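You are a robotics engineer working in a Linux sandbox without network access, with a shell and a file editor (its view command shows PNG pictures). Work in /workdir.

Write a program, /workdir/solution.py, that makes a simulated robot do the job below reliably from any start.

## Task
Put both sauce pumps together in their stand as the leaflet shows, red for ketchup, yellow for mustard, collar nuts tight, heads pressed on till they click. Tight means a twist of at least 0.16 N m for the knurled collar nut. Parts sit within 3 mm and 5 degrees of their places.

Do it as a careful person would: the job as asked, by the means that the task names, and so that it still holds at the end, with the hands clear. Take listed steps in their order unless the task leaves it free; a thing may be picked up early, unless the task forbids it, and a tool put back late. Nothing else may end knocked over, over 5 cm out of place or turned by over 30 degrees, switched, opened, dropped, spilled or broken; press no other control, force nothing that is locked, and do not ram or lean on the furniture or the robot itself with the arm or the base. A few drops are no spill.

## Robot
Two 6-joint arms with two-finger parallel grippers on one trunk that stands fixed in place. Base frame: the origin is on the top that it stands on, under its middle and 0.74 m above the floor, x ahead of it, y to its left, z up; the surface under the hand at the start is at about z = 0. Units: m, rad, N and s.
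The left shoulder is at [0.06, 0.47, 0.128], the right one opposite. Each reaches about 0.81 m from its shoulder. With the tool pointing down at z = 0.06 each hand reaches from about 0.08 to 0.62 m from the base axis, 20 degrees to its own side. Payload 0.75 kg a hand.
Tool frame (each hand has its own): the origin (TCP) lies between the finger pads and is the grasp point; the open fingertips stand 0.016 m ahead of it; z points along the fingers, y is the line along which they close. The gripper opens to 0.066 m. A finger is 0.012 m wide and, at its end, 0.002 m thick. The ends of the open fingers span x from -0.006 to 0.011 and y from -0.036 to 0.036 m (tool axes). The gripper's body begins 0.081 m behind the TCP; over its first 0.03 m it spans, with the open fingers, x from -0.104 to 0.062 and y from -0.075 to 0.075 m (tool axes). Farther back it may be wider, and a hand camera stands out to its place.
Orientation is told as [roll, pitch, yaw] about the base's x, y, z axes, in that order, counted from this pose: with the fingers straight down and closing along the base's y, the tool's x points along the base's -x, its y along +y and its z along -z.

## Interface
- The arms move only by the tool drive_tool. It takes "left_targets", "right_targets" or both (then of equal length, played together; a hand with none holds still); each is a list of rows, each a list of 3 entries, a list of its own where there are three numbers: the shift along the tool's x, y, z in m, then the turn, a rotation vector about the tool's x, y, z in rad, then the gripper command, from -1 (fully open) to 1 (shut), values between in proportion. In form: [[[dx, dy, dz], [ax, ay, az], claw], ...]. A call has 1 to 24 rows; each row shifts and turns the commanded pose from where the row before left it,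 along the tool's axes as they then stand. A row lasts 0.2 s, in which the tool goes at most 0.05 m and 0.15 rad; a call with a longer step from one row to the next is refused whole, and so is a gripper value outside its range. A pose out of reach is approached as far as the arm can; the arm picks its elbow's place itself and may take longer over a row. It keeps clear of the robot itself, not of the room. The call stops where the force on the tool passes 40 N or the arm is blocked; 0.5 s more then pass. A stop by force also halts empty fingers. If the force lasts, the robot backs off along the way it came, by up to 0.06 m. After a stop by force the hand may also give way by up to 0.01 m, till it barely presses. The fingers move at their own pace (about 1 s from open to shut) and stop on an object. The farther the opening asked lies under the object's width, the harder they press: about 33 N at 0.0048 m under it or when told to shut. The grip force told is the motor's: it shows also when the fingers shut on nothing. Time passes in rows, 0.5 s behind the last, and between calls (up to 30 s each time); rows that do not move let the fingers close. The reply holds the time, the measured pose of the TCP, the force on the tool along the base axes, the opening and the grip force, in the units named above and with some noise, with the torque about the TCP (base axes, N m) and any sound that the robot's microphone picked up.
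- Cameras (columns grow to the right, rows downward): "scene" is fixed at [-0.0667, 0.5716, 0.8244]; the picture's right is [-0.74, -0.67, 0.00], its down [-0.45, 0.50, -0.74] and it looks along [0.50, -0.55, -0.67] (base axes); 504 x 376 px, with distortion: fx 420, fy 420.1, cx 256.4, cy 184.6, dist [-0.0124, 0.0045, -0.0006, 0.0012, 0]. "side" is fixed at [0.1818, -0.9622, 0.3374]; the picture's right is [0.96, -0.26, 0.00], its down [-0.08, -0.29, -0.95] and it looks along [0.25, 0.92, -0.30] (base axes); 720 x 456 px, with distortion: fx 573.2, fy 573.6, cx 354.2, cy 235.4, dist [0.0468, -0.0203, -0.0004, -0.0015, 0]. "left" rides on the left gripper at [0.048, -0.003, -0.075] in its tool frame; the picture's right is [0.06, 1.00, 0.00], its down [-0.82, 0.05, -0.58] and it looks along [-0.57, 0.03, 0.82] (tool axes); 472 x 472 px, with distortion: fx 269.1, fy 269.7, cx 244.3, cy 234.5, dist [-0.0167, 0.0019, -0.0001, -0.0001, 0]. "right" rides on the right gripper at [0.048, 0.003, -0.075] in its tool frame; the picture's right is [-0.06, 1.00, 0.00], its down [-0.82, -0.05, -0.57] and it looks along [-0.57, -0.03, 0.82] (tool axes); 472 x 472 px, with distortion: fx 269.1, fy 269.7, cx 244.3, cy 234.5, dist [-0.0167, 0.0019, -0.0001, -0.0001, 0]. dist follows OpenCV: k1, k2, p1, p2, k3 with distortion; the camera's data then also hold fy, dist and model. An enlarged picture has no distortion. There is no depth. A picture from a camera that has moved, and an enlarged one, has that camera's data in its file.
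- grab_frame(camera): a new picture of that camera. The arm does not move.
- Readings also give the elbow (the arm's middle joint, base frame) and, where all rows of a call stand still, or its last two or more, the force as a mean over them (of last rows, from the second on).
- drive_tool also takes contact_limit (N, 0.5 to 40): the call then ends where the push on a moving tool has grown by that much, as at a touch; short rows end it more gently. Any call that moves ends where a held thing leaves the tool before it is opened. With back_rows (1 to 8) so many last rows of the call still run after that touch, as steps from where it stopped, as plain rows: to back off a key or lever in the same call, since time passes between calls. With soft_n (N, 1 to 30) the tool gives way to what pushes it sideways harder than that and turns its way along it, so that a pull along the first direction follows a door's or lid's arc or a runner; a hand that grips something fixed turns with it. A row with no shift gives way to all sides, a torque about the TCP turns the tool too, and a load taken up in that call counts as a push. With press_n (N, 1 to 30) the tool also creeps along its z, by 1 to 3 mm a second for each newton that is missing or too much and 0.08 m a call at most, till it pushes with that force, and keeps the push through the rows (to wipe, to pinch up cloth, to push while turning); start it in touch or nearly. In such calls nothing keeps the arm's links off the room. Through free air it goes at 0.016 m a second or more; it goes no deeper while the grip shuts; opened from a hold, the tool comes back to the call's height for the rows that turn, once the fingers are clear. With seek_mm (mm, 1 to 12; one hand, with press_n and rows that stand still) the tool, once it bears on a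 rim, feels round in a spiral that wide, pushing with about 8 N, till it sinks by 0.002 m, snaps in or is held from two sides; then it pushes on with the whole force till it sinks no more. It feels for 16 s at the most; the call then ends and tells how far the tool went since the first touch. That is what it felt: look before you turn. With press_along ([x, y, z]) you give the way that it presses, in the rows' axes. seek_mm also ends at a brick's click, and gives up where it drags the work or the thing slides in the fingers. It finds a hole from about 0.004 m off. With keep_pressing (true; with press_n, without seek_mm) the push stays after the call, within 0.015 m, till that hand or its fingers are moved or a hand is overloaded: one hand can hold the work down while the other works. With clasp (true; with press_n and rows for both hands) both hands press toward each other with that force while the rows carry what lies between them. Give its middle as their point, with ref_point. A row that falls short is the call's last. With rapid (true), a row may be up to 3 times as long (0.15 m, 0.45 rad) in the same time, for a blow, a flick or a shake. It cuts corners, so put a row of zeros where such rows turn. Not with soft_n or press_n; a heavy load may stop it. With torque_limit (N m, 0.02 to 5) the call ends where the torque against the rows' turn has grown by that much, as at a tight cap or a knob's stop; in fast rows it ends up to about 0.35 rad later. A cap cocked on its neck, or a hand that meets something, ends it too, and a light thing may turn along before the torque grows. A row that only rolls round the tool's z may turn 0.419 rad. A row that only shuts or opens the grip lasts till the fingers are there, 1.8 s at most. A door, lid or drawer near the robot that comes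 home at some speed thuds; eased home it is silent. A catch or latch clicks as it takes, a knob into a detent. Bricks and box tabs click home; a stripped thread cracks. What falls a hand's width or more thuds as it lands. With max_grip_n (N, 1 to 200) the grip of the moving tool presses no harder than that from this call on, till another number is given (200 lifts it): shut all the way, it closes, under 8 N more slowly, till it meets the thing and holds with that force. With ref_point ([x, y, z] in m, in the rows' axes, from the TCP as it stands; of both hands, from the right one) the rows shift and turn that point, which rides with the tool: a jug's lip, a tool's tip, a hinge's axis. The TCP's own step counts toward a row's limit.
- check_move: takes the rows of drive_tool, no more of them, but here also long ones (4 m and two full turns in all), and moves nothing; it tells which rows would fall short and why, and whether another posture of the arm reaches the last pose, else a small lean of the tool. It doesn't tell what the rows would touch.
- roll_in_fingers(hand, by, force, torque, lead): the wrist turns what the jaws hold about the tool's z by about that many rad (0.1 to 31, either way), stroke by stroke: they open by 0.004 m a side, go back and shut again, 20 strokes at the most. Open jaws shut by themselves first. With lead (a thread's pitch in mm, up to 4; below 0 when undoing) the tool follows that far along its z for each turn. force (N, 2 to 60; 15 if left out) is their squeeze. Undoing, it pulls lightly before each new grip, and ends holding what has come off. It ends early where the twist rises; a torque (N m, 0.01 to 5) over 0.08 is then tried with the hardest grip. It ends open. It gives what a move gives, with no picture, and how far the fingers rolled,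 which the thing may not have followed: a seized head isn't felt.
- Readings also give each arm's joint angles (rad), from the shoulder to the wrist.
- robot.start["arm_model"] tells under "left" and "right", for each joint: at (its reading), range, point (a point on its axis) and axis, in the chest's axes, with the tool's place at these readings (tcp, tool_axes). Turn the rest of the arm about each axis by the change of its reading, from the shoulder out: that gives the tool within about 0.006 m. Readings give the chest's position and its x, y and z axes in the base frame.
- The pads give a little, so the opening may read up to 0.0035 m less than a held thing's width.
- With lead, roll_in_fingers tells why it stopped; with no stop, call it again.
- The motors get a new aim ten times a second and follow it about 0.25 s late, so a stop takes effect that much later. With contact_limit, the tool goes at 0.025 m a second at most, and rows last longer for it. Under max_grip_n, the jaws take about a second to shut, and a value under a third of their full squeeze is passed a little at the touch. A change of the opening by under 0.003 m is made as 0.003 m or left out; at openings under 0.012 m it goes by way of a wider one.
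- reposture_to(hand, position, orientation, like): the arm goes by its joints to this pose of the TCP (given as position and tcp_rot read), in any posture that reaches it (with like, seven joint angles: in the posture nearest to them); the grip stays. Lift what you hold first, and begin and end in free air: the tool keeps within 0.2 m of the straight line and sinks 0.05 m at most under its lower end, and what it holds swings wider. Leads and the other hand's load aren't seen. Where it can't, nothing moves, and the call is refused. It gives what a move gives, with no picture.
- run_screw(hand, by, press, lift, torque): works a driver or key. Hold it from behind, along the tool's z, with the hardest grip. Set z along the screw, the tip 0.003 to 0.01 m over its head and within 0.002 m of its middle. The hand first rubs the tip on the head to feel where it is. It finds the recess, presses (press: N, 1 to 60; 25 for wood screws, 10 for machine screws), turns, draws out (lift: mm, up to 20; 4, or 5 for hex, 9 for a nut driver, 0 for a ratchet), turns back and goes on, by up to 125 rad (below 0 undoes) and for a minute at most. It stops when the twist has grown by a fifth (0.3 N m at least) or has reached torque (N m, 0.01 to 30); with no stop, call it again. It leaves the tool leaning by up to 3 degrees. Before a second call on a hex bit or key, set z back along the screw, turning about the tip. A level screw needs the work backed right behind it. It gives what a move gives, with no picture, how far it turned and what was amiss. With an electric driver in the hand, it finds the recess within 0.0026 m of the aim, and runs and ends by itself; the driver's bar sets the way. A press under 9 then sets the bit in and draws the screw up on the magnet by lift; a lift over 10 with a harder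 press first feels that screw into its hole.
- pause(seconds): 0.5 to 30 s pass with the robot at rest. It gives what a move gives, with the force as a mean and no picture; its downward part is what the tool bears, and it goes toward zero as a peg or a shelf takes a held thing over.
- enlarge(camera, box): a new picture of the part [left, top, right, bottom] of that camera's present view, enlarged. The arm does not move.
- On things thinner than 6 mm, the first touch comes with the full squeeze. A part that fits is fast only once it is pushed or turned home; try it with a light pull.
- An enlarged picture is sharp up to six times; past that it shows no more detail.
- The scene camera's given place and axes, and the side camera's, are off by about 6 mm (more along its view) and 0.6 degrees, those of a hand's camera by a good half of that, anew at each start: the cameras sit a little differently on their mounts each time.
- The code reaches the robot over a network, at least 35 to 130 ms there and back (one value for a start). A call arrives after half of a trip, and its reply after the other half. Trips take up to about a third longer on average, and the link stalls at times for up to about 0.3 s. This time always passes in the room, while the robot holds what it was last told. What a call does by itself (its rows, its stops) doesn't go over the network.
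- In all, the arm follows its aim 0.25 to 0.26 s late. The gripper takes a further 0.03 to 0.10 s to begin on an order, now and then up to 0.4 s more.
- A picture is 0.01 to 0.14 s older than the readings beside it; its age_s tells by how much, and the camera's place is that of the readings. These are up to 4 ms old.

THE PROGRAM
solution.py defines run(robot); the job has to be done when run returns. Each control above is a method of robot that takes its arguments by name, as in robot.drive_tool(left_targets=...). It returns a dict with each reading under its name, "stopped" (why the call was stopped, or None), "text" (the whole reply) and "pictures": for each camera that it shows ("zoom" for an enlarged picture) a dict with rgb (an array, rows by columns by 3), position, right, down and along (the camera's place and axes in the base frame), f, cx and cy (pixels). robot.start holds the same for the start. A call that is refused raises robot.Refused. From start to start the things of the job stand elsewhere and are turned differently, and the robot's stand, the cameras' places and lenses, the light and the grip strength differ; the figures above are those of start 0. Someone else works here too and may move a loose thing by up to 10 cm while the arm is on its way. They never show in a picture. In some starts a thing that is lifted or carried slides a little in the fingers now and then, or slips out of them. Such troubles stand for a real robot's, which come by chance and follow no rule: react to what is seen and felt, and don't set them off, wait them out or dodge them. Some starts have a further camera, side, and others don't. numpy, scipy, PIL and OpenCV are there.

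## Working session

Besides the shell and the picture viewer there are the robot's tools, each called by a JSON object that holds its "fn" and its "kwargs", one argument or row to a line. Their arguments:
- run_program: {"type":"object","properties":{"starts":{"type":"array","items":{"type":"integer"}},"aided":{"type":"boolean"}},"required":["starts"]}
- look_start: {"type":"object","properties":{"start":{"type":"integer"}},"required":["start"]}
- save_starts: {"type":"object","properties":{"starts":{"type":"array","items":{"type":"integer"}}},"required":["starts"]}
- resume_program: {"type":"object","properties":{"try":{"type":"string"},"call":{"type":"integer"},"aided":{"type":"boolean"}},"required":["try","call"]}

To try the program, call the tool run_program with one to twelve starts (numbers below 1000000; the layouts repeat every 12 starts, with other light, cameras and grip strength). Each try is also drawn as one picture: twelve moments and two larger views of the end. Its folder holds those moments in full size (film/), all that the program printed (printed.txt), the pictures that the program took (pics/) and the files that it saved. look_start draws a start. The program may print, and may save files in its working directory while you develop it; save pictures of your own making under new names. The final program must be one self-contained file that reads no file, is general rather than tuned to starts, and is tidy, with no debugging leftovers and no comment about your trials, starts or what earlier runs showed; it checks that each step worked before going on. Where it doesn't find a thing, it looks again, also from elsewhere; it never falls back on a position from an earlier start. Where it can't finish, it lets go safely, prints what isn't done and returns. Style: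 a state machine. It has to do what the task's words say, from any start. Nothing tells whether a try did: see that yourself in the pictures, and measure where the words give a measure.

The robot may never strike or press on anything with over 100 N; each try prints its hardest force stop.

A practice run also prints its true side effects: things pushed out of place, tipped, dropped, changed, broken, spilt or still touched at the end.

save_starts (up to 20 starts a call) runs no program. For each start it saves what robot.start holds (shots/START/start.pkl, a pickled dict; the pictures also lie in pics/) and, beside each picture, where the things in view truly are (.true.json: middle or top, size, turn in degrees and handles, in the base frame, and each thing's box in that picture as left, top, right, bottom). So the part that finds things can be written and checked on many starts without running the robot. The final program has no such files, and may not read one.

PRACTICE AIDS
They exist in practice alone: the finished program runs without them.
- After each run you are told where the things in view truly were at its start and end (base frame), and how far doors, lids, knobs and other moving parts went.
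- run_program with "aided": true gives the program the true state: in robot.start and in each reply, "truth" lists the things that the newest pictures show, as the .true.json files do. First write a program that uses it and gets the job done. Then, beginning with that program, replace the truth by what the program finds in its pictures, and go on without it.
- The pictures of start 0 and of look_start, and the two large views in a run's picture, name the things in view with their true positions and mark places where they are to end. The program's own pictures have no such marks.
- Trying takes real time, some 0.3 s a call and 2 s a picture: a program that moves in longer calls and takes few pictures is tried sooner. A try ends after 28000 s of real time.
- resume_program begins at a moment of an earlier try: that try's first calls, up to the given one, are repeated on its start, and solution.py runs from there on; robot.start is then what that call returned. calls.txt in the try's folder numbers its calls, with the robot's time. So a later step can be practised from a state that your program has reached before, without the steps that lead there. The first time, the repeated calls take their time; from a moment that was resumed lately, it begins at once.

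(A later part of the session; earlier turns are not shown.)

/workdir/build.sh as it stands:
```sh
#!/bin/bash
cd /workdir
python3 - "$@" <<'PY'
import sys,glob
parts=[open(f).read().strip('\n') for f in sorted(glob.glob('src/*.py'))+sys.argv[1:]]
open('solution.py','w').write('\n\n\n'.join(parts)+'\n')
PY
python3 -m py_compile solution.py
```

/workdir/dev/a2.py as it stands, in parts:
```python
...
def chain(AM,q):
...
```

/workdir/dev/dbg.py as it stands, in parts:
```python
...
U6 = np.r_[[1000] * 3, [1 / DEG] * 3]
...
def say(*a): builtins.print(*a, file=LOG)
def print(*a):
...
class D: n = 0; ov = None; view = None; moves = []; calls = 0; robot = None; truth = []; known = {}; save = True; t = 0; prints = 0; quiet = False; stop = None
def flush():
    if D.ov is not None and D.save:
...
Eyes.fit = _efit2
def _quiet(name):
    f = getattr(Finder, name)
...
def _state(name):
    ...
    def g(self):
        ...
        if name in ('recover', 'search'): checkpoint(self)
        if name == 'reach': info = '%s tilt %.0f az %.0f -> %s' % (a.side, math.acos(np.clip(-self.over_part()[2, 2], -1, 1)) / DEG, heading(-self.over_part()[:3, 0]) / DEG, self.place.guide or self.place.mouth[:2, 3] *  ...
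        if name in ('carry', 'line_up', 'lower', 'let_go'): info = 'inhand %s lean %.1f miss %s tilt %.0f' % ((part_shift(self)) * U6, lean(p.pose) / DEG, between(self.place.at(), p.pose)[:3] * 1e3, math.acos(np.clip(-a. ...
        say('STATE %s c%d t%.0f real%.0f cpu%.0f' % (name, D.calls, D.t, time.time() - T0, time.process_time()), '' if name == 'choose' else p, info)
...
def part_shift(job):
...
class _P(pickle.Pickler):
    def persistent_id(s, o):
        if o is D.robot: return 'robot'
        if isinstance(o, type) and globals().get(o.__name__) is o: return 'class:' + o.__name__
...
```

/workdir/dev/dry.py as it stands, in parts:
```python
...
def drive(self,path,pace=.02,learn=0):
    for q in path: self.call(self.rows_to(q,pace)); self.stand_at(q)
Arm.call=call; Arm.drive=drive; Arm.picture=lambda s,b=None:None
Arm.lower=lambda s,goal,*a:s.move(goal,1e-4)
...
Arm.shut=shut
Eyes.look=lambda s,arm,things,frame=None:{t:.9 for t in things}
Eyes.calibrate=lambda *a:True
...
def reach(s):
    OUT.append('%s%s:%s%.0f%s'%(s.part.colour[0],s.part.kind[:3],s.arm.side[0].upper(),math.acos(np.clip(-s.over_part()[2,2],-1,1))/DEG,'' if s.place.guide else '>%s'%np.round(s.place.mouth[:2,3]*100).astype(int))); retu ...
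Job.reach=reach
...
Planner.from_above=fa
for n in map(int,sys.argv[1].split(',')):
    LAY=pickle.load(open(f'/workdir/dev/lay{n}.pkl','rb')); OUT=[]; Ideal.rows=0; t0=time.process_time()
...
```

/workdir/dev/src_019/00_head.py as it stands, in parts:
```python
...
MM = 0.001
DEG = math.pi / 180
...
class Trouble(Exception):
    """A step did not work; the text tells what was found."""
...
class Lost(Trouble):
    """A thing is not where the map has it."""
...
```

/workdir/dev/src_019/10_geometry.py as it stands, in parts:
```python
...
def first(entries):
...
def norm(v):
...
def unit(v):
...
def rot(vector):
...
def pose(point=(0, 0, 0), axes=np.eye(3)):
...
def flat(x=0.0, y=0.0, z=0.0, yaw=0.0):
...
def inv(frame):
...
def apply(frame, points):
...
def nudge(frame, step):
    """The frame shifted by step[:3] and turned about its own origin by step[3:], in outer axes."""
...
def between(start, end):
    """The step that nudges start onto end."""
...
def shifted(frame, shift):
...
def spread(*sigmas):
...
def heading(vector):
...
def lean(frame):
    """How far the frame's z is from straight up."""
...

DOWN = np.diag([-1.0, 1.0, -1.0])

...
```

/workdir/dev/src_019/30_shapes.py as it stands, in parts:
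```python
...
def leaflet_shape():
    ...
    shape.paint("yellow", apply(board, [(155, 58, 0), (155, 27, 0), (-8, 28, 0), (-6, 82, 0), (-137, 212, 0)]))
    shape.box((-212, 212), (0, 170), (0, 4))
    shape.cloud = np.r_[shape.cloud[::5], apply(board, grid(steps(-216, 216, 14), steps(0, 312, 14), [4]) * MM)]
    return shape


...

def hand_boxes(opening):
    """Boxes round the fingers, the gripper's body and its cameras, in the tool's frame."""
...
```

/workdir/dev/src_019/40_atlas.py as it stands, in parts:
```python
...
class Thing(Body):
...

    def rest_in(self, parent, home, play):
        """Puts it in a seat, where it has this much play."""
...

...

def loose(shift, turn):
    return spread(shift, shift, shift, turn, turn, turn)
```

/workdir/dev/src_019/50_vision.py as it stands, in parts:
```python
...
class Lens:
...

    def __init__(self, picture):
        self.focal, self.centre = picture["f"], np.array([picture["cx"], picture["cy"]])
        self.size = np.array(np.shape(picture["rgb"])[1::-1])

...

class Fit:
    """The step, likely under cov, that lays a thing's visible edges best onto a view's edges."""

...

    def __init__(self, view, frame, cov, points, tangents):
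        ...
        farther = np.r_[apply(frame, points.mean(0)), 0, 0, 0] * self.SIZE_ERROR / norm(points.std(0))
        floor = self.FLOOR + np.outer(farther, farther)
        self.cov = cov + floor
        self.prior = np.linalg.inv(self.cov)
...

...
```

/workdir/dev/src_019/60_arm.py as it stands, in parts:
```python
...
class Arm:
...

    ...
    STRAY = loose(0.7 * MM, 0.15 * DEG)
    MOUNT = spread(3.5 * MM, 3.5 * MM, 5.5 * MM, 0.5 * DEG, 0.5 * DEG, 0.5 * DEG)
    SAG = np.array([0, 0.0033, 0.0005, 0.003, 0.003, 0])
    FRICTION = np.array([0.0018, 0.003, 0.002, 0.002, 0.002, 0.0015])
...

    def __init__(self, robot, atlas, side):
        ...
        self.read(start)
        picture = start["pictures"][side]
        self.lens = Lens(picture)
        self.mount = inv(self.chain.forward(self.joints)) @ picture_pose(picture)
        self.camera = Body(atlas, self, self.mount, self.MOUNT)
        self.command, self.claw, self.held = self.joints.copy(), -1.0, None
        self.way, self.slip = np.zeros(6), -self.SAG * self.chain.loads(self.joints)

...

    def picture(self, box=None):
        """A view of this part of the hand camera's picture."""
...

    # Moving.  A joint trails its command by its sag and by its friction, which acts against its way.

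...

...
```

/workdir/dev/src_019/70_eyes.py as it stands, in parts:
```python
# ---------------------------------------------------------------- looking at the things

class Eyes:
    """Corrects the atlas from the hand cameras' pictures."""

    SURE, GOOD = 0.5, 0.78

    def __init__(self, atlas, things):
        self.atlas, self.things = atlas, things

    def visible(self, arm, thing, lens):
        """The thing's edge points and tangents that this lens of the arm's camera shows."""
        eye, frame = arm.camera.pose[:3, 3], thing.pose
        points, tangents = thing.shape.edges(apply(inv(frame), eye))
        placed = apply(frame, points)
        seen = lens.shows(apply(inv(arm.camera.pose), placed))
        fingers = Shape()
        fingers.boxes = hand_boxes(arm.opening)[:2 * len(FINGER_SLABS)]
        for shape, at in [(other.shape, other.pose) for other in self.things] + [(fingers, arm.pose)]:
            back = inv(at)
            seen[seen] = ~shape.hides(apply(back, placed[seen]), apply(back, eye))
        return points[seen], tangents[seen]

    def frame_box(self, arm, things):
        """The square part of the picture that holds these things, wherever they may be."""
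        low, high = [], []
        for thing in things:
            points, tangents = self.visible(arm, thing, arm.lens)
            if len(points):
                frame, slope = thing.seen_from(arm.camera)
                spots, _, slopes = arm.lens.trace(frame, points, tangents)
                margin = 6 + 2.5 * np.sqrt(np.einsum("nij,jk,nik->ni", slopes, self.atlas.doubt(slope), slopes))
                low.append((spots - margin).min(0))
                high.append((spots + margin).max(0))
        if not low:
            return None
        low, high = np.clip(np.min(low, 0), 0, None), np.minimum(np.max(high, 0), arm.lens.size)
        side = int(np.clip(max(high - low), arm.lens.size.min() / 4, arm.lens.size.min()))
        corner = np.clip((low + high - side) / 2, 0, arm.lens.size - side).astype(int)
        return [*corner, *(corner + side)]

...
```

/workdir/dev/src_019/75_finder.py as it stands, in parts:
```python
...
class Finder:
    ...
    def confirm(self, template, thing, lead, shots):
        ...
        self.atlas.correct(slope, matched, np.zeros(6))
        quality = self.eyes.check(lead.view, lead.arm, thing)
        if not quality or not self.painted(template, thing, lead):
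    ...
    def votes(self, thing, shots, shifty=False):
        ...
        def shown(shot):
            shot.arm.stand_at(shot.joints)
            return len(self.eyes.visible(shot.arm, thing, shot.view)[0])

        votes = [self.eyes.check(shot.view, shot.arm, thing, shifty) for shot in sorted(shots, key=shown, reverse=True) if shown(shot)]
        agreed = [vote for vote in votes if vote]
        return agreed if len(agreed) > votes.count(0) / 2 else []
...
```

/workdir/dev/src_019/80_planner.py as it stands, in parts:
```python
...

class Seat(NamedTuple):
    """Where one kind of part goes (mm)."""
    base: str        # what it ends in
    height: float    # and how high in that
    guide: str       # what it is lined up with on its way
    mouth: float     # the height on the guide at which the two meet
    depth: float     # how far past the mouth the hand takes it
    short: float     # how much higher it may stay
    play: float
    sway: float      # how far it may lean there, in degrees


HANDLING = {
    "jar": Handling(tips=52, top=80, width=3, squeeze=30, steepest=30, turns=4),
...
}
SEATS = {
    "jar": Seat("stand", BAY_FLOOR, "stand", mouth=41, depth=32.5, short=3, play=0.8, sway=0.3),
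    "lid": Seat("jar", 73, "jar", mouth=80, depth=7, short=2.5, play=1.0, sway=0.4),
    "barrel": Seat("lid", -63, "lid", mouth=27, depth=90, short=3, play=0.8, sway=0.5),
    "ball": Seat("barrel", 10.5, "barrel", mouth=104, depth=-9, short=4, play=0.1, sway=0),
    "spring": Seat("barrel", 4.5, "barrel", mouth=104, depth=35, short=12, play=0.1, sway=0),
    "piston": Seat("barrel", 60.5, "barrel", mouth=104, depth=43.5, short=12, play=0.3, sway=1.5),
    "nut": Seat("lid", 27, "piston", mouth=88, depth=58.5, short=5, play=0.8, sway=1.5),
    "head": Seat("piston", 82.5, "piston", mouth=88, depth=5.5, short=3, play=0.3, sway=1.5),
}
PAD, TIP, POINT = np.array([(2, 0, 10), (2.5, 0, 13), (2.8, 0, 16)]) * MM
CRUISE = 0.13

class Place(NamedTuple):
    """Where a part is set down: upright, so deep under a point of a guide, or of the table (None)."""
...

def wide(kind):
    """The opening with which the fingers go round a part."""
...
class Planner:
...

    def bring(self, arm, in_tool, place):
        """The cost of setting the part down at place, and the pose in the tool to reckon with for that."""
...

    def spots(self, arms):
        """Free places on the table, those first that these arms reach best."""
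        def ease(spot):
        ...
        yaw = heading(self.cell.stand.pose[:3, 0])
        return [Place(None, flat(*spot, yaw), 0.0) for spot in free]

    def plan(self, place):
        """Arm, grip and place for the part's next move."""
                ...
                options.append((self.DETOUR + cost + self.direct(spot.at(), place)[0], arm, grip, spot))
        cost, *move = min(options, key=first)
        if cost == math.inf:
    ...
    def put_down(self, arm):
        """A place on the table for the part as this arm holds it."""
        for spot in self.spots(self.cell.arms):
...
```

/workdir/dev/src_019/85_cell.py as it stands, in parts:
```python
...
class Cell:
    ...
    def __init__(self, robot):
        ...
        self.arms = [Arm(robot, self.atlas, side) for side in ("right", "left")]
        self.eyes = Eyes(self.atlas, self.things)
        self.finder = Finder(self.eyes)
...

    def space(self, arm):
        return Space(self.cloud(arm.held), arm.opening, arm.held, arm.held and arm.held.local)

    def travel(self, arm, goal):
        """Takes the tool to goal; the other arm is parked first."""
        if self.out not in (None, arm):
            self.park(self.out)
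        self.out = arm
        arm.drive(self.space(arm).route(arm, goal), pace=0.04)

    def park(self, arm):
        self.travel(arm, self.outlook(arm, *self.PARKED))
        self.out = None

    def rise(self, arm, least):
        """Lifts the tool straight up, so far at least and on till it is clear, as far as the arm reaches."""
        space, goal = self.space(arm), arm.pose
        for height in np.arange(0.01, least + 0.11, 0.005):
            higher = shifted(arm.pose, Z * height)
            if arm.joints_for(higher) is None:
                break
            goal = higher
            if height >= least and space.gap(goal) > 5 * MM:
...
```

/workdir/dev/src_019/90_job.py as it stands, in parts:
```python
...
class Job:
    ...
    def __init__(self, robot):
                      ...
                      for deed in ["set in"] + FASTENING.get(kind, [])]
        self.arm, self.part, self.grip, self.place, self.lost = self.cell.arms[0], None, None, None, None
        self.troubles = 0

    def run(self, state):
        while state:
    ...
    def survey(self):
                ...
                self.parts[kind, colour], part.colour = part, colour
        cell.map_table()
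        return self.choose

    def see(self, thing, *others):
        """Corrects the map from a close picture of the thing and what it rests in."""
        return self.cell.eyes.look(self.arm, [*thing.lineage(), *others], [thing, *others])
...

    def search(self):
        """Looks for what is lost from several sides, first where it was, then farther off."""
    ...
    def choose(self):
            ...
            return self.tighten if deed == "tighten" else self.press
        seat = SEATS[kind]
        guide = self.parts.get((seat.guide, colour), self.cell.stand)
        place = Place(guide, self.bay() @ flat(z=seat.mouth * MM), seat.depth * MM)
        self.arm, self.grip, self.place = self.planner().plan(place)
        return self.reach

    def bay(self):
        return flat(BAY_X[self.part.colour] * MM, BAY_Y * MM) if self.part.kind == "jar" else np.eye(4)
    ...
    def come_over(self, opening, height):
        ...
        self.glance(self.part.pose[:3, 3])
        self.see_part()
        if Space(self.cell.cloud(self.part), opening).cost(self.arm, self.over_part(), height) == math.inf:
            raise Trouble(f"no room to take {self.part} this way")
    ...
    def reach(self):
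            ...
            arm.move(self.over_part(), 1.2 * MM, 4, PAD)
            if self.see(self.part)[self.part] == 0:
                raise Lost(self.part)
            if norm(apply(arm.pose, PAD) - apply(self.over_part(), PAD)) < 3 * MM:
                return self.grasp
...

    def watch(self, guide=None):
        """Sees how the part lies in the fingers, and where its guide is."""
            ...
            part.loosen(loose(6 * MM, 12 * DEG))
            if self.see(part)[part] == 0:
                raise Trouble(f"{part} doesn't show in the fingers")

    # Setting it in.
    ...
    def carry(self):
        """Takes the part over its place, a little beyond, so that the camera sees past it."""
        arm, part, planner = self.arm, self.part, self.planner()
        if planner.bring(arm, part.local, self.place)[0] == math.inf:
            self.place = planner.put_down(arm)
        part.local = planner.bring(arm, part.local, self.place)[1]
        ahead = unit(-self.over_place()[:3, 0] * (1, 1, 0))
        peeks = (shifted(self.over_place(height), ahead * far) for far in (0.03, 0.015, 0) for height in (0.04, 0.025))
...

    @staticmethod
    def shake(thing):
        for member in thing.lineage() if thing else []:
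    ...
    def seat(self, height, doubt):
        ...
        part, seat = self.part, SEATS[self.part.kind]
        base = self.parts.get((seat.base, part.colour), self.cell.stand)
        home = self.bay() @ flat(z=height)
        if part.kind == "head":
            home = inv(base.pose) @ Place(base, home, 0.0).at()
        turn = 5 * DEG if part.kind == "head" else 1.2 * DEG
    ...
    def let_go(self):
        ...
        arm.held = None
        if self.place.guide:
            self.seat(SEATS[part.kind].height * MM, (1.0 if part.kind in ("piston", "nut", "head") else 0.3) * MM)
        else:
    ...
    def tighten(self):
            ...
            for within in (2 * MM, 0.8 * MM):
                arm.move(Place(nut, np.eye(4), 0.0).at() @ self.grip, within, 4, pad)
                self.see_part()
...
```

```bash
cd /workdir && python3 - <<'E'
import re
def sub(f, a, b, n=1):
    s = open(f).read(); assert s.count(a) >= 1, (f, a); open(f, 'w').write(s.replace(a, b) if n == 0 else s.replace(a, b, n))

# geometry
sub('src/10_geometry.py', '''DOWN = np.diag''', '''def pointing(direction):
    """Axes whose z runs this way."""
    return rot(unit(np.cross(Z, direction)) * math.acos(unit(direction)[2]))


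DOWN = np.diag''')

# shapes
sub('src/30_shapes.py', '''    shape.box((-212, 212), (0, 170), (0, 4))
''', '''    shape.box((-212, 212), (0, 170), (0, 4))
    shape.boxes += [np.array([(-212, 0.58 * z + 13, z), (212, 0.58 * z + 28, z + 20)]) * MM for z in range(6, 250, 20)]
''')
sub('src/30_shapes.py', '''def hand_boxes(opening):''', '''def limb(start, end, radius):
    """A round solid between two points of the room, and its pose."""
    shape = Shape()
    shape.drums.append((radius, 0.0, norm(end - start)))
    return shape, pose(start, pointing(end - start))


def hand_boxes(opening):''')

# atlas
sub('src/40_atlas.py', '''def loose(shift, turn):''', '''def pinched(shift, turn):
    """How a thing gives between two flat pads."""
    return spread(shift, shift / 6, shift, turn / 5, turn, turn / 5)


def loose(shift, turn):''')

# vision
sub('src/50_vision.py', '''    def __init__(self, picture):
        super().__init__(picture)
        self.rgb = np.asarray''', '''    def __init__(self, picture, camera):
        super().__init__(picture)
        self.camera, self.rgb = camera, np.asarray''')
sub('src/50_vision.py', '''        floor = self.FLOOR + np.outer(farther, farther)
''', '''        floor = self.FLOOR + np.outer(farther, farther) + sliding(0.3 * frame[2, 3] / view.focal, 0)
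''')
sub('src/50_vision.py', '''class Fit:''', '''class Camera(Body):
    """A camera on an arm's hand, or in the room."""

    ON_HAND = spread(3.5 * MM, 3.5 * MM, 5.5 * MM, 0.5 * DEG, 0.5 * DEG, 0.5 * DEG)
    IN_ROOM = loose(8 * MM, 0.6 * DEG)

    def __init__(self, robot, atlas, name, arm=None):
        picture = robot.start["pictures"][name]
        self.robot, self.name, self.lens, self.mount = robot, name, Lens(picture), picture_pose(picture)
        if arm:
            self.mount = inv(arm.chain.forward(arm.joints)) @ self.mount
        super().__init__(atlas, arm, self.mount, self.ON_HAND if arm else self.IN_ROOM)

    def view(self, box=None):
        """A new view of this part of its picture."""
        box = [0, 0, *self.lens.size] if box is None else box
        picture = self.robot.enlarge(camera=self.name, box=[int(edge) for edge in box])["pictures"]["zoom"]
        if self.parent:
            self.parent.place(self.parent.joints, picture_pose(picture) @ inv(self.mount))
        return View(picture, self)


class Fit:''')

# arm
sub('src/60_arm.py', '''    MOUNT = spread(3.5 * MM, 3.5 * MM, 5.5 * MM, 0.5 * DEG, 0.5 * DEG, 0.5 * DEG)
''', '')
sub('src/60_arm.py', '''        picture = start["pictures"][side]
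        self.lens = Lens(picture)
        self.mount = inv(self.chain.forward(self.joints)) @ picture_pose(picture)
        self.camera = Body(atlas, self, self.mount, self.MOUNT)
''', '''        self.camera = Camera(robot, atlas, side, self)
''')
s = open('src/60_arm.py').read()
a = s.index('    def picture(self, box=None):'); b = s.index('    # Moving.')
s = s[:a] + '''    def solids(self, camera):
        """Shapes and poses of what may stand in this camera's way."""
        hand = Shape()
        hand.boxes = hand_boxes(self.opening)[:2 * len(FINGER_SLABS) if camera is self.camera else None]
        shoulder, elbow, wrist = self.chain.links(self.joints + self.bend(self.joints))[1][[1, 2, 4]]
        limbs = [limb(shoulder * (1, 1, 0), shoulder, 0.07), limb(shoulder, elbow, 0.035), limb(elbow, wrist, 0.04)]
        return [(hand, self.pose)] + ([] if camera is self.camera else limbs)

''' + s[b:]
open('src/60_arm.py', 'w').write(s)

open('src/70_eyes.py', 'w').write('''# ---------------------------------------------------------------- looking at the things

class Eyes:
    """Corrects the atlas from the cameras' pictures."""

    SURE, GOOD = 0.5, 0.78
    TRUNK = limb(0 * Z, 0.9 * Z, 0.025)

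    def __init__(self, robot, atlas, arms, things):
        self.atlas, self.arms, self.things = atlas, arms, things
        self.fixed = [Camera(robot, atlas, name) for name in ("scene", "side") if name in robot.start["pictures"]]

    def visible(self, camera, thing, lens):
        """The thing's edge points and tangents that this lens of the camera shows."""
        eye, frame = camera.pose[:3, 3], thing.pose
        points, tangents = thing.shape.edges(apply(inv(frame), eye))
        placed = apply(frame, points)
        seen = lens.shows(apply(inv(camera.pose), placed))
        robot = [self.TRUNK] + [solid for arm in self.arms for solid in arm.solids(camera)]
        for shape, at in [(other.shape, other.pose) for other in self.things] + robot:
            back = inv(at)
            seen[seen] = ~shape.hides(apply(back, placed[seen]), apply(back, eye))
        return points[seen], tangents[seen]

    def frame_box(self, camera, things):
        """The square part of the picture that holds these things, wherever they may be."""
        low, high, lens = [], [], camera.lens
        for thing in things:
            points, tangents = self.visible(camera, thing, lens)
            if len(points):
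                frame, slope = thing.seen_from(camera)
                spots, _, slopes = lens.trace(frame, points, tangents)
                margin = 5 + 2.5 * np.sqrt(np.einsum("nij,jk,nik->ni", slopes, self.atlas.doubt(slope), slopes))
                low.append((spots - margin).min(0))
                high.append((spots + margin).max(0))
        if not low:
            return None
        low, high = np.clip(np.min(low, 0), 0, None), np.minimum(np.max(high, 0), lens.size)
        least = 0.2 * lens.focal / norm(frame[:3, 3])
        side = int(np.clip(max(*(high - low), min(least, lens.size.min() / 4)), lens.size.max() / 6, lens.size.min()))
        corner = np.clip((low + high - side) / 2, 0, lens.size - side).astype(int)
        return [*corner, *(corner + side)]

    def witnesses(self, arm, things):
        """The two cameras, other than the arm's own, that show these things best."""
        def worth(camera):
            counts = [len(self.visible(camera, thing, camera.lens)[0]) for thing in things]
            return min(*counts, 80) * camera.lens.focal / norm(camera.pose[:3, 3] - things[0].pose[:3, 3]) * (min(counts) > 14)

        others = self.fixed + [other.camera for other in self.arms if other is not arm]
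        return [camera for camera in sorted(others, key=worth, reverse=True)[:2] if worth(camera)]

    def fit(self, view, thing):
        """The thing's fit to the view and the slope of its pose; None if too little of it shows."""
        points, tangents = self.visible(view.camera, thing, view)
        if len(points) < 14:
            return None, None
        frame, slope = thing.seen_from(view.camera)
        fit = Fit(view, frame, self.atlas.doubt(slope), points, tangents)
        return (fit, slope) if len(points) > min(2 * fit.blur, 55) else (None, None)

    def check(self, view, thing):
        """The fit's quality, with the atlas corrected, if the thing is found; 0 if not; None if out of sight."""
        fit, slope = self.fit(view, thing)
        if fit is None:
            return None
        if fit.quality < self.SURE + min(0.004 * fit.blur, 0.15) - (0.12 if thing.kind == "spring" else 0):
            return 0
        self.atlas.correct(slope, fit.information, fit.pull)
        return fit.quality

    def locate(self, views, thing):
        """Like check, for several views.  A thing that may have moved and fits badly is also sought a little way off."""
        before = self.atlas.save()
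        votes = {view: self.check(view, thing) for view in views}
        views = [view for view in views if votes[view] is not None]
        if not views:
            return None
        quality = np.mean([votes[view] for view in views])
        to_beat, best = quality + 0.08, self.atlas.save()
        for lead in range(len(views) if quality < self.GOOD and not thing.firm else 0):
            self.atlas.restore(before)
            thing.loosen(thing.slack())
            wider = np.mean([self.check(view, thing) or 0 for view in views[lead:] + views[:lead]])
            if wider > to_beat:
                to_beat, quality, best = wider, wider, self.atlas.save()
        self.atlas.restore(best if quality > 0.3 else before)
        return quality if quality > 0.3 else 0

    def look(self, cameras, things, frame=()):
        """Locates the things in a picture from each camera, enlarged round those in frame."""
        views = [camera.view(self.frame_box(camera, frame)) for camera in cameras]
        return {thing: self.locate(views, thing) for thing in things}

    def calibrate(self, arm, views):
        """Finds the camera's place on the hand from the open fingers, which stay dark in all these views."""
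        brightest = np.max([view.rgb for view in views], 0)
        view = View({"rgb": brightest, "f": views[0].focal, "cx": views[0].centre[0], "cy": views[0].centre[1]}, arm.camera)
        shape = finger_shape(arm.opening)
        frame, slope = Body.seen_from(arm, arm.camera)
        seen = view.shows(apply(frame, shape.points))
        fit = Fit(view, frame, self.atlas.doubt(slope), shape.points[seen], shape.tangents[seen])
        if fit.quality > self.SURE:
            self.atlas.correct(slope, fit.information, fit.pull)

    def register(self):
        """Finds the fixed cameras' true places from the things on the map, the largest first."""
        things = sorted((thing for thing in self.things if thing.parent is None), key=lambda thing: -len(thing.shape.cloud))
        for camera in self.fixed:
            view = camera.view(self.frame_box(camera, things))
            for thing in things:
                self.check(view, thing)
''')
sub('src/40_atlas.py', '''    def rest_in(self, parent, home, play):''', '''    def slack(self):
        """How far it may have moved unnoticed: on the table, in a seat or in the fingers."""
        if self.parent is None:
            return sliding(8 * MM, 6 * DEG)
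        return loose(4 * MM, 6 * DEG) if isinstance(self.parent, Thing) else pinched(5 * MM, 8 * DEG)

    def rest_in(self, parent, home, play):''')

# finder
sub('src/75_finder.py', 'self.eyes.check(lead.view, lead.arm, thing)', 'self.eyes.check(lead.view, thing)')
sub('src/75_finder.py', 'self.eyes.visible(shot.arm, thing, shot.view)', 'self.eyes.visible(shot.arm.camera, thing, shot.view)')
sub('src/75_finder.py', '''        votes = [self.eyes.check(shot.view, shot.arm, thing, shifty) for shot in sorted(shots, key=shown, reverse=True) if shown(shot)]
''', '''        votes = [self.eyes.locate([shot.view], thing) if shifty else self.eyes.check(shot.view, thing)
                 for shot in sorted(shots, key=shown, reverse=True) if shown(shot)]
''')
E
grep -n "arm.lens\|arm.mount\|\.picture(" src/*.py
```

```text
src/85_cell.py:61:        view = arm.picture()
src/85_cell.py:79:            camera = pose(axes=axes) @ arm.mount
src/85_cell.py:80:            ray = camera[:3, :3] @ arm.lens.rays(arm.lens.size * (0.5, 0.25))
```

```bash
cd /workdir && python3 - <<'E'
def sub(f, a, b, n=1):
    s = open(f).read(); assert s.count(a) >= 1, (f, a); open(f, 'w').write(s.replace(a, b) if n == 0 else s.replace(a, b, n))
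def cut(f, a, b, new):
    s = open(f).read(); i = s.index(a); j = s.index(b, i); open(f, 'w').write(s[:i] + new + s[j:])
sub('src/70_eyes.py', '''        least = 0.2 * lens.focal / norm(frame[:3, 3])
        side = int(np.clip(max(*(high - low), min(least, lens.size.min() / 4)), lens.size.max() / 6, lens.size.min()))
''', '''        side = int(np.clip(max(high - low), lens.size.max() / 6 + 1, lens.size.min()))
''')
P = 'src/80_planner.py'
cut(P, 'class Seat(NamedTuple):', 'HANDLING = {', '''class Seat(NamedTuple):
    """Where one kind of part goes (mm, degrees)."""
    base: str        # what it ends in
    height: float    # and how high in that
    short: float     # how much higher it may stay
    play: float
    sway: float      # how far it may lean there
    gates: list      # on its way: what it is lined up with, the height on that at which the two meet, and its halts over that


''')
cut(P, 'SEATS = {', 'PAD, TIP, POINT', '''SEATS = {
    "jar": Seat("stand", BAY_FLOOR, short=3, play=0.8, sway=0.3, gates=[("stand", 41, (12, 3, -6, -32.5))]),
    "lid": Seat("jar", 73, short=2.5, play=1.0, sway=0.4, gates=[("jar", 80, (12, 3, -7))]),
    "barrel": Seat("lid", -63, short=3, play=0.8, sway=0.5, gates=[("lid", 27, (12, 3, -6, -90))]),
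    "ball": Seat("barrel", 10.5, short=4, play=0.1, sway=0, gates=[("barrel", 104, (18, 9))]),
    "spring": Seat("barrel", 4.5, short=12, play=0.1, sway=0, gates=[("barrel", 104, (12, 3, -7, -35))]),
    "piston": Seat("barrel", 60.5, short=4, play=0.3, sway=1.5, gates=[("barrel", 104, (12, 3, -6, -43.5))]),
    "nut": Seat("lid", 27, short=5, play=0.8, sway=1.5, gates=[("piston", 65, (33, 3, -16)), ("barrel", 93, (4, -3))]),
    "head": Seat("piston", 82.5, short=3, play=0.3, sway=1.5, gates=[("piston", 88, (12, 3, -5.5))]),
}
''')
cut(P, 'class Place(NamedTuple):', 'def wide(kind):', '''class Halt(NamedTuple):
    """A point of a part's way down: upright, so high over a mouth on a guide, or on the table (None)."""
    guide: Thing
    mouth: np.ndarray
    height: float

    def at(self, higher=0.0):
        """The part's pose there."""
        rise = Z * (self.height + higher)
        if self.guide is None:
            return shifted(self.mouth, rise)
        square = self.guide if self.guide.kind == "jar" else self.guide.lineage()[0]
        return pose((self.guide.pose @ self.mouth)[:3, 3], square.pose[:3, :3]) @ pose(rise)


''')
cut(P, '    def bring(self, arm, in_tool, place):', '    def spots(self, arms):', '''    def bring(self, arm, in_tool, way):
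        """The cost of taking the part down this way, and the pose in the tool to reckon with for that."""
        goal = way[-1].at()
        rise = round(way[0].at(0.01)[2, 3] - goal[2, 3], 3)
        return min(((self.cost(arm, goal @ inv(held), rise), held) for held in alike(self.kind, in_tool)), key=first)

    def direct(self, start, way):
        """Cost, arm and grip for one move from start and down the way."""
        takes = [(self.cost(arm, start @ grip, hover(self.kind)), arm, grip)
                 for arm in self.cell.arms for grip in grips(self.kind)]
        best = math.inf, None, None
        for cost, arm, grip in sorted(takes, key=first):
            if cost < best[0]:
                best = min(best, (cost + self.bring(arm, inv(grip), way)[0], arm, grip), key=first)
        return best

''')
sub(P, '"""Free places on the table, those first that these arms reach best."""', '"""Ways down to free places on the table, those first that these arms reach best."""')
sub(P, 'return [Place(None, flat(*spot, yaw), 0.0) for spot in free]', 'return [[Halt(None, flat(*spot, yaw), height) for height in (0.01, 0.0)] for spot in free]')
cut(P, '    def plan(self, place):', '        cost, *move', '''    def plan(self, way):
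        """Arm, grip and way down for the part's next move."""
        cost, arm, grip = self.direct(self.part.pose, way)
        options = [(cost, arm, grip, way)]
        if cost > self.DETOUR and self.kind != "ball":
            for spot in self.spots(self.cell.arms)[:4]:
                cost, arm, grip = self.direct(self.part.pose, spot)
                options.append((self.DETOUR + cost + self.direct(spot[-1].at(), way)[0], arm, grip, spot))
''')
sub(P, '"""A place on the table for the part as this arm holds it."""', '"""A way down to the table for the part as this arm holds it."""')

C = 'src/85_cell.py'
sub(C, 'self.eyes = Eyes(self.atlas, self.things)', 'self.eyes = Eyes(robot, self.atlas, self.arms, self.things)')
sub(C, 'view = arm.picture()', 'view = arm.camera.view()')
sub(C, 'arm.mount', 'arm.camera.mount')
sub(C, 'arm.lens.rays(arm.lens.size * (0.5, 0.25))', 'arm.camera.lens.rays(arm.camera.lens.size * (0.5, 0.25))')
cut(C, '    def space(self, arm):', '    def rise(self', '''    def space(self, arm):
        """What this arm must keep clear of, the other hand included."""
        other = next(other for other in self.arms if other is not arm)
        hand = [apply(other.pose, grid(*np.linspace(*box, 4).T)) for box in hand_boxes(other.opening)[-len(HAND_BOXES) - 2:]]
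        return Space(np.concatenate([self.cloud(arm.held), *hand]), arm.opening, arm.held, arm.held and arm.held.local)

    def travel(self, arm, goal):
        """Takes the tool to goal; the other arm is parked first."""
        if self.out not in (None, arm):
            self.park(self.out)
        self.out = arm
        arm.drive(self.space(arm).route(arm, goal), pace=0.04)

    def park(self, arm):
        """Takes the hand out of the way, to where its camera watches the stand."""
        goal = self.outlook(arm, *self.PARKED)
        to_stand = self.stand.pose[:3, 3] - goal[:3, 3]
        watching = (pose(goal[:3, 3], tool_axes(heading(to_stand), tilt * DEG)) for tilt in (25, 15))
        self.travel(arm, next((at for at in watching if self.stand in self.things and arm.joints_for(at) is not None), goal))
        self.out = None

''')

J = 'src/90_job.py'
sub(J, 'self.arm, self.part, self.grip, self.place, self.lost = self.cell.arms[0], None, None, None, None', 'self.arm, self.part, self.grip, self.way, self.lost = self.cell.arms[0], None, None, None, None')
sub(J, 'self.troubles = 0\n\n    def run', 'self.troubles = self.halt = self.snags = 0\n\n    def run')
sub(J, '''        cell.map_table()
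''', '''        cell.map_table()
        cell.eyes.register()
        for arm in cell.arms:
            cell.park(arm)
''')
cut(J, '    def see(self, thing, *others):', '    def search(self):', '''    def see(self, *things, witnessed=False):
        """Corrects the map from close pictures of the things and what they rest in."""
        eyes = self.cell.eyes
        cameras = [self.arm.camera] + (eyes.witnesses(self.arm, things) if witnessed else [])
        return eyes.look(cameras, dict.fromkeys(member for thing in things for member in thing.lineage()), things)

    def see_part(self, witnessed=False):
        """Makes sure that the part is where the map has it; other cameras help where the hand's own can't."""
        part = self.part
        found = self.see(part, witnessed=witnessed)[part]
        if not found and not witnessed:
            found = self.see(part, witnessed=True)[part]
        if found == 0:
            raise Lost(part)

    def glance(self, point):
        """Makes sure that what stands near this point has not been moved."""
        near = [thing for thing in self.cell.things if thing.parent is None and
                np.linalg.norm((apply(thing.pose, thing.shape.cloud) - point)[:, :2], axis=1).min() < 0.15]
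        for thing, quality in self.cell.eyes.look([self.arm.camera], near).items():
            if quality == 0 and self.troubles < 3 and self.see(thing, witnessed=True)[thing] == 0:
                raise Lost(thing)

''')
cut(J, '        seat = SEATS[kind]\n        guide', '        return self.reach', '''        way = [Halt(self.mate(guide), self.bay() @ flat(z=mouth * MM), height * MM)
               for guide, mouth, heights in SEATS[kind].gates for height in heights]
        self.arm, self.grip, self.way = self.planner().plan(way)
''')
sub(J, '    def bay(self):', '''    def mate(self, kind):
        return self.parts.get((kind, self.part.colour), self.cell.stand)

    def bay(self):''')
sub(J, '''            if self.see(self.part)[self.part] == 0:
                raise Lost(self.part)
            if norm(apply(arm.pose, PAD)''', '''            self.see_part()
            if norm(apply(arm.pose, PAD)''')
cut(J, '    def watch(self, guide=None):', '    @staticmethod\n    def shake', '''    def watch(self, guide=None, give=0.5 * MM):
        """Sees how the part lies in the fingers, where it may have slid by about give, and where its guide is."""
        part, things = self.part, [guide, self.part] if guide else [self.part]
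        self.feel()
        part.loosen(pinched(give, 1 * DEG + give / 0.03) + loose(0.1 * MM, 0.3 * DEG))
        found = self.see(*things, witnessed=guide is not None)
        if not all(found[thing] for thing in things):
            part.loosen(pinched(6 * MM, 15 * DEG))
            found = self.see(*things, witnessed=True)
        if guide and found[guide] == 0:
            raise Lost(guide)
        if found[part] == 0:
            raise Trouble(f"{part} doesn't show in the fingers")

    # Setting it in.

    def over(self, halt, higher=0.0):
        return halt.at(higher) @ inv(self.part.local)

    def miss(self, halt):
        return between(halt.at(), self.part.pose)

    def carry(self):
        """Takes the part over its place, a little beyond, so that the camera sees past it."""
        arm, part, planner = self.arm, self.part, self.planner()
        if planner.bring(arm, part.local, self.way)[0] == math.inf:
            self.way = planner.put_down(arm)
        part.local = planner.bring(arm, part.local, self.way)[1]
        top, self.halt, self.snags = self.way[0], 0, 0
        aloft = self.cell.first_free(arm, (self.over(top, higher) for higher in (0.025, 0.015)))
        self.cell.travel(arm, self.over(top, 0.008) if aloft is None else aloft)
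        self.feel()
        self.glance(top.at()[:3, 3])
        self.watch(top.guide)
        arm.move(self.over(top), 1.5 * MM, 2, part.local[:3, 3])
        self.watch(top.guide)
        return self.line_up

    def line_up(self):
        """Holds the part upright at its halt, the most finely right over a mouth; after misses a little beside."""
        arm, part, halt = self.arm, self.part, self.way[self.halt]
        fine = 0 < halt.height < 5 * MM
        beside = rot(Z * 2.4 * self.troubles) @ X * min(max(self.troubles - 1, 0), 2) * 0.6 * MM * fine
        for turn in range(6):
            miss = self.miss(halt) - np.r_[beside, 0, 0, 0]
            near = ((0.6 if fine else 1.4) + 0.2 * turn) * MM
            if norm(miss[:2]) < near and abs(miss[2]) < 2 * near + 1 * MM and norm(miss[3:5]) < (1 + 0.3 * turn) * DEG:
                return self.lower if halt is not self.way[-1] else self.let_go
            if halt.height < 0 and turn == 2:
                return self.lower
            arm.move(shifted(self.over(halt), beside), (0.5 if fine else 1) * MM, 4, part.local[:3, 3])
            self.watch(halt.guide)
        raise Trouble(f"{part} doesn't come over its place")

    def lower(self):
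        """Takes the part down to its next halt, by short strides where it may catch, and at last till it bears."""
        arm, part = self.arm, self.part
        inside, halt = self.way[self.halt].height < 0, self.way[self.halt + 1]
        bears = halt is self.way[-1] and part.kind not in ("ball", "spring")
        drop = max(self.miss(halt)[2], 0)
        count = 1 + int(drop / (0.01 if drop > 0.025 else 0.0035))
        arm.lower(self.over(halt), [drop / count] * count + [2.5 * MM] * 3 * bears, part.local[:3, 3])
        if halt.height <= 0:
            self.shake(halt.guide)
        self.watch(halt.guide, 1.5 * MM if halt.height <= 0 else 0.5 * MM)
        if halt.height > 0 or self.miss(halt)[2] < (SEATS[part.kind].short if halt is self.way[-1] else 3.2) * MM:
            self.halt += 1
            return self.let_go if halt is self.way[-1] and halt.height <= 0 else self.line_up
        if not inside or halt is not self.way[-1]:
            raise Trouble(f"{part} catches on its way in")
        self.snags += 1
        arm.move(self.over(halt, self.miss(halt)[2] + 3 * MM), 0.6 * MM, 3, part.local[:3, 3])
        return self.lower if self.snags < 3 else self.let_go

''')
sub(J, 'base = self.parts.get((seat.base, part.colour), self.cell.stand)', 'base = self.mate(seat.base)')
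sub(J, 'Place(base, home, 0.0).at()', 'Halt(base, home, 0.0).at()')
sub(J, 'Place(nut, np.eye(4), 0.0).at()', 'Halt(nut, np.eye(4), 0.0).at()')
sub(J, '        if self.place.guide:\n', '        if self.way[-1].guide:\n')
sub(J, '''        if self.see(part)[part] == 0:
            raise Lost(part)
        if self.place.guide is None:''', '''        self.see_part(witnessed=True)
        if self.way[-1].guide is None:''')
sub(J, '''                self.place = planner.put_down(arm)
                arm.held.local = planner.bring(arm, arm.held.local, self.place)[1]
                self.cell.travel(arm, self.over_place(0.03))''', '''                way = planner.put_down(arm)
                arm.held.local = planner.bring(arm, arm.held.local, way)[1]
                self.cell.travel(arm, self.over(way[0], 0.02))''')
sub(J, '''            self.see_part()
            if tight:''', '''            self.see_part(witnessed=True)
            if tight:''')
sub(J, '''        self.see_part()
        if not self.clicked():''', '''        self.see_part(witnessed=True)
        if not self.clicked():''')
sub(J, '"""Takes the part over its place, a little beyond, so that the camera sees past it."""', '"""Takes the part to its first halt; it looks from a little higher first."""')

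Dg = 'dev/dbg.py'
cut(Dg, 'def flush():', 'def _quiet', '''def flush(keep=0):
    while len(D.ovs) > keep:
        view = next(iter(D.ovs)); ov = D.ovs.pop(view)
        if D.save: os.makedirs('ov', exist_ok=True); cv2.imwrite('ov/%04d.jpg' % view.n, ov[..., ::-1], [1, 80])
D.ovs = {}
_vinit = View.__init__
def _vinit2(self, *a): _vinit(self, *a); self.n = D.calls
View.__init__ = _vinit2
_init = Fit.__init__
def _fit(self, view, frame, cov, points, tangents):
    _init(self, view, frame, cov, points, tangents)
    D.last = 'n%d q%.2f b%.0f s%.1f %s' % (len(points), self.quality, self.blur, self.surprise, self.step * U6)
    if D.quiet: return
    if view not in D.ovs:
        flush(3); D.ovs[view] = cv2.resize(view.rgb, None, fx=1.3, fy=1.3, interpolation=cv2.INTER_CUBIC)
    for f, c, r in ((frame, (255, 0, 255), 4), (nudge(frame, self.step), (0, 255, 255) if self.quality > Eyes.SURE else (0, 0, 255), 7)):
        for u in view.project(apply(f, points)): cv2.circle(D.ovs[view], tuple(int(v) for v in np.round(np.clip(((u + .5) * 1.3 - .5) * 8, -1e5, 1e5))), r, c, -1, cv2.LINE_AA, 3)
Fit.__init__ = _fit
_efit = Eyes.fit
def _efit2(self, view, thing):
    r = _efit(self, view, thing)
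    if not D.quiet and r[0]: say('   fit c%d %s x%.1f %-9s' % (view.n, view.camera.name[:2], view.focal / view.camera.lens.focal, (thing.colour or '-')[0] + thing.kind), D.last)
    return r
Eyes.fit = _efit2
_look = Eyes.look
def _look2(self, cameras, things, frame=()):
    r = _look(self, cameras, things, frame)
    if not D.quiet: say('   LOOK c%d' % D.calls, '+'.join(c.name[:2] for c in cameras), ' '.join('%s:%s' % (t.kind, '-' if q is None else '%.2f' % q) for t, q in r.items()))
    return r
Eyes.look = _look2
''')
sub(Dg, "self.place.guide or self.place.mouth[:2, 3] * 1e3", "self.way[0].guide or self.way[0].mouth[:2, 3] * 1e3")
sub(Dg, "info = 'inhand %s lean %.1f miss %s tilt %.0f' % ((part_shift(self)) * U6, lean(p.pose) / DEG, between(self.place.at(), p.pose)[:3] * 1e3,", "info = 'h%.0f inhand %s lean %.1f miss %s tilt %.0f' % (self.way[min(self.halt, len(self.way) - 1)].height * 1e3, (part_shift(self)) * U6, lean(p.pose) / DEG, self.miss(self.way[min(self.halt, len(self.way) - 1)])[:3] * 1e3,")
sub(Dg, "        if o is D.robot: return 'robot'", "        if o is D.robot: return 'robot'")
sub('dev/dry.py', "Arm.picture=lambda s,b=None:None", "Camera.view=lambda s,b=None:None; Eyes.register=lambda s:None")
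sub('dev/dry.py', "Eyes.look=lambda s,arm,things,frame=None", "Eyes.look=lambda s,cams,things,frame=None")
sub('dev/dry.py', "'' if s.place.guide else '>%s'%np.round(s.place.mouth", "'' if s.way[0].guide else '>%s'%np.round(s.way[0].mouth")
E
cat >> dev/dry.py <<'E'
    print('   witnesses',dict(collections.Counter(WIT)),[np.round(a.joints,1) for a in job.cell.arms]); WIT.clear()
E
python3 - <<'E'
s=open('/workdir/dev/dry.py').read()
s=s.replace("for n in map(int","""import collections
WIT=[]
_w=Eyes.witnesses
def w(s,arm,things):
    r=_w(s,arm,things); WIT.append('+'.join(c.name[:2] for c in r) or 'NONE:'+things[-1].kind); return r
Eyes.witnesses=w
for n in map(int""",1)
open('/workdir/dev/dry.py','w').write(s)
E
(python3 dev/dry.py 0,2,3 > v/d1.txt 2>&1 &) ; python3 dev/dry.py 6,8,11 2>&1 | tail -12; sleep 5; tail -12 v/d1.txt
```

```text
both pumps are put together
6 cpu 34 rows 1461 rjar:R0 yjar:R0 rlid:R0 ylid:R0 rbar:L10>[20  0] rbar:R0 ybar:R0 rbal:R10 ybal:R0 rspr:R30 yspr:R0 rpis:R20 ypis:R0 rnut:R30 (R0) ynut:R0 (R0) rhea:R10 (R0) yhea:R0 (R0)
   witnesses {'si+sc': 33, 'si+le': 43, 'si+ri': 1, 'NONE:ball': 8, 'NONE:spring': 2, 'le': 1, 'si': 4, 'NONE:nut': 3} [array([-0.5, -0.2,  1.6,  0.4,  2. , -2.1]), array([-0.5, -0.2,  1.6,  0.4,  2. , -2. ])]
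both pumps are put together
8 cpu 43 rows 1659 rjar:R10 yjar:R0 rlid:R0 ylid:R0 rbar:L0>[25  0] rbar:R10 ybar:R0 rbal:L20 ybal:R0 rspr:L40 yspr:R0 rpis:R40 ypis:R0 rnut:R30 (R0) ynut:R0 (R0) rhea:R30 (R10) yhea:R0 (R0)
   witnesses {'sc+si': 33, 'si+sc': 29, 'si+le': 7, 'le+si': 1, 'NONE:ball': 8, 'sc+ri': 4, 'NONE:spring': 2, 'si': 3, 'sc+le': 2, 'le': 2, 'NONE:nut': 4} [array([-0.6, -0.3,  1.6,  0.4,  1.9, -1.8]), array([-0.6, -0.3,  1.6,  0.4,  2. , -1.9])]
both pumps are put together
11 cpu 45 rows 1778 rjar:R20 yjar:R0 rlid:R0 ylid:R0 rbar:L0>[20  3] rbar:R10 ybar:R0 rbal:L20 ybal:R0 rspr:L30 yspr:R0 rpis:L30 ypis:R0 rnut:L30 (R0) ynut:R0 (R0) rhea:R20 (R10) yhea:R0 (R0)
   witnesses {'si+le': 58, 'si+sc': 2, 'si+ri': 13, 'NONE:ball': 8, 'ri+si': 3, 'NONE:spring': 2, 'si': 4, 'NONE:nut': 4, 'sc': 1} [array([-0.6, -0.3,  1.6,  0.4,  2. , -1.9]), array([-0.6, -0.2,  1.6,  0.4,  2. , -1.9])]
both pumps are put together
0 cpu 41 rows 1770 rjar:R10 yjar:R0 rlid:R0 ylid:R0 rbar:L0>[25  3] rbar:R10 ybar:R0 rbal:R40 ybal:R0 rspr:L30 yspr:R0 rpis:L40 ypis:R0 rnut:L30 (R0) ynut:R0 (R0) rhea:R30 (R10) yhea:R0 (R0)
   witnesses {'si+sc': 30, 'si+le': 30, 'si+ri': 16, 'NONE:ball': 8, 'NONE:spring': 2, 'si': 7, 'NONE:nut': 2} [array([-0.6, -0.3,  1.6,  0.4,  1.9, -1.8]), array([-0.6, -0.2,  1.6,  0.4,  2. , -1.9])]
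both pumps are put together
2 cpu 32 rows 1602 rjar:R0 yjar:R0 rlid:R0 ylid:R0 rbar:L0>[20 -2] rbar:R0 ybar:R0 rbal:R30 ybal:R0 rspr:L40 yspr:R0 rpis:R30 ypis:R0 rnut:R30 (R0) ynut:R0 (R0) rhea:R0 (R0) yhea:R0 (R0)
   witnesses {'si+le': 74, 'ri+sc': 1, 'NONE:ball': 8, 'si+ri': 5, 'NONE:spring': 2, 'si': 2, 'NONE:nut': 2, 'le': 1} [array([-0.6, -0.2,  1.6,  0.4,  2. , -1.9]), array([-0.6, -0.2,  1.6,  0.4,  2. , -2. ])]
both pumps are put together
3 cpu 52 rows 1805 rjar:L0 yjar:R0 rlid:L0 ylid:R0 rbar:L0 ybar:R0 rbal:L0 ybal:R0 rspr:L0 yspr:R0 rpis:L0 ypis:R0 rnut:L0 (L0) ynut:R0 (R0) rhea:L0 (L0) yhea:R0 (R0)
   witnesses {'si+ri': 36, 'si+le': 32, 'si+sc': 2, 'ri': 5, 'NONE:ball': 2, 'le': 6, 'NONE:spring': 2, 'le+si': 4, 'ri+si': 1, 'NONE:nut': 4} [array([-0.5, -0.2,  1.5,  0.4,  2.1, -2.2]), array([-0.5, -0.2,  1.5,  0.4,  2.1, -2.2])]
```

```bash
cd /workdir && python3 - <<'E'
def sub(f, a, b, n=1):
    s = open(f).read(); assert s.count(a) >= 1, (f, a); open(f, 'w').write(s.replace(a, b) if n == 0 else s.replace(a, b, n))
sub('src/70_eyes.py', '''            return min(*counts, 80) * camera.lens.focal / norm(camera.pose[:3, 3] - things[0].pose[:3, 3]) * (min(counts) > 14)
''', '''            shown = sum(min(count, 50) for count in counts if count > 14)
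            return shown ** 2 * camera.lens.focal / norm(camera.pose[:3, 3] - things[0].pose[:3, 3])
''')
E
cat > dev/x1.py <<'E'
D.stop = 'ball'
_sv = Job.survey
def _sv2(self):
    r = _sv(self); eyes = self.cell.eyes
    for (k, c), p in self.parts.items():
        if c == 'yellow' and k != 'rack': eyes.look([eyes.fixed[-1]], p.lineage(), [p])
    return r
Job.survey = _sv2
E
./build.sh dev/dbg.py dev/x1.py
```

```text
(no output)
```

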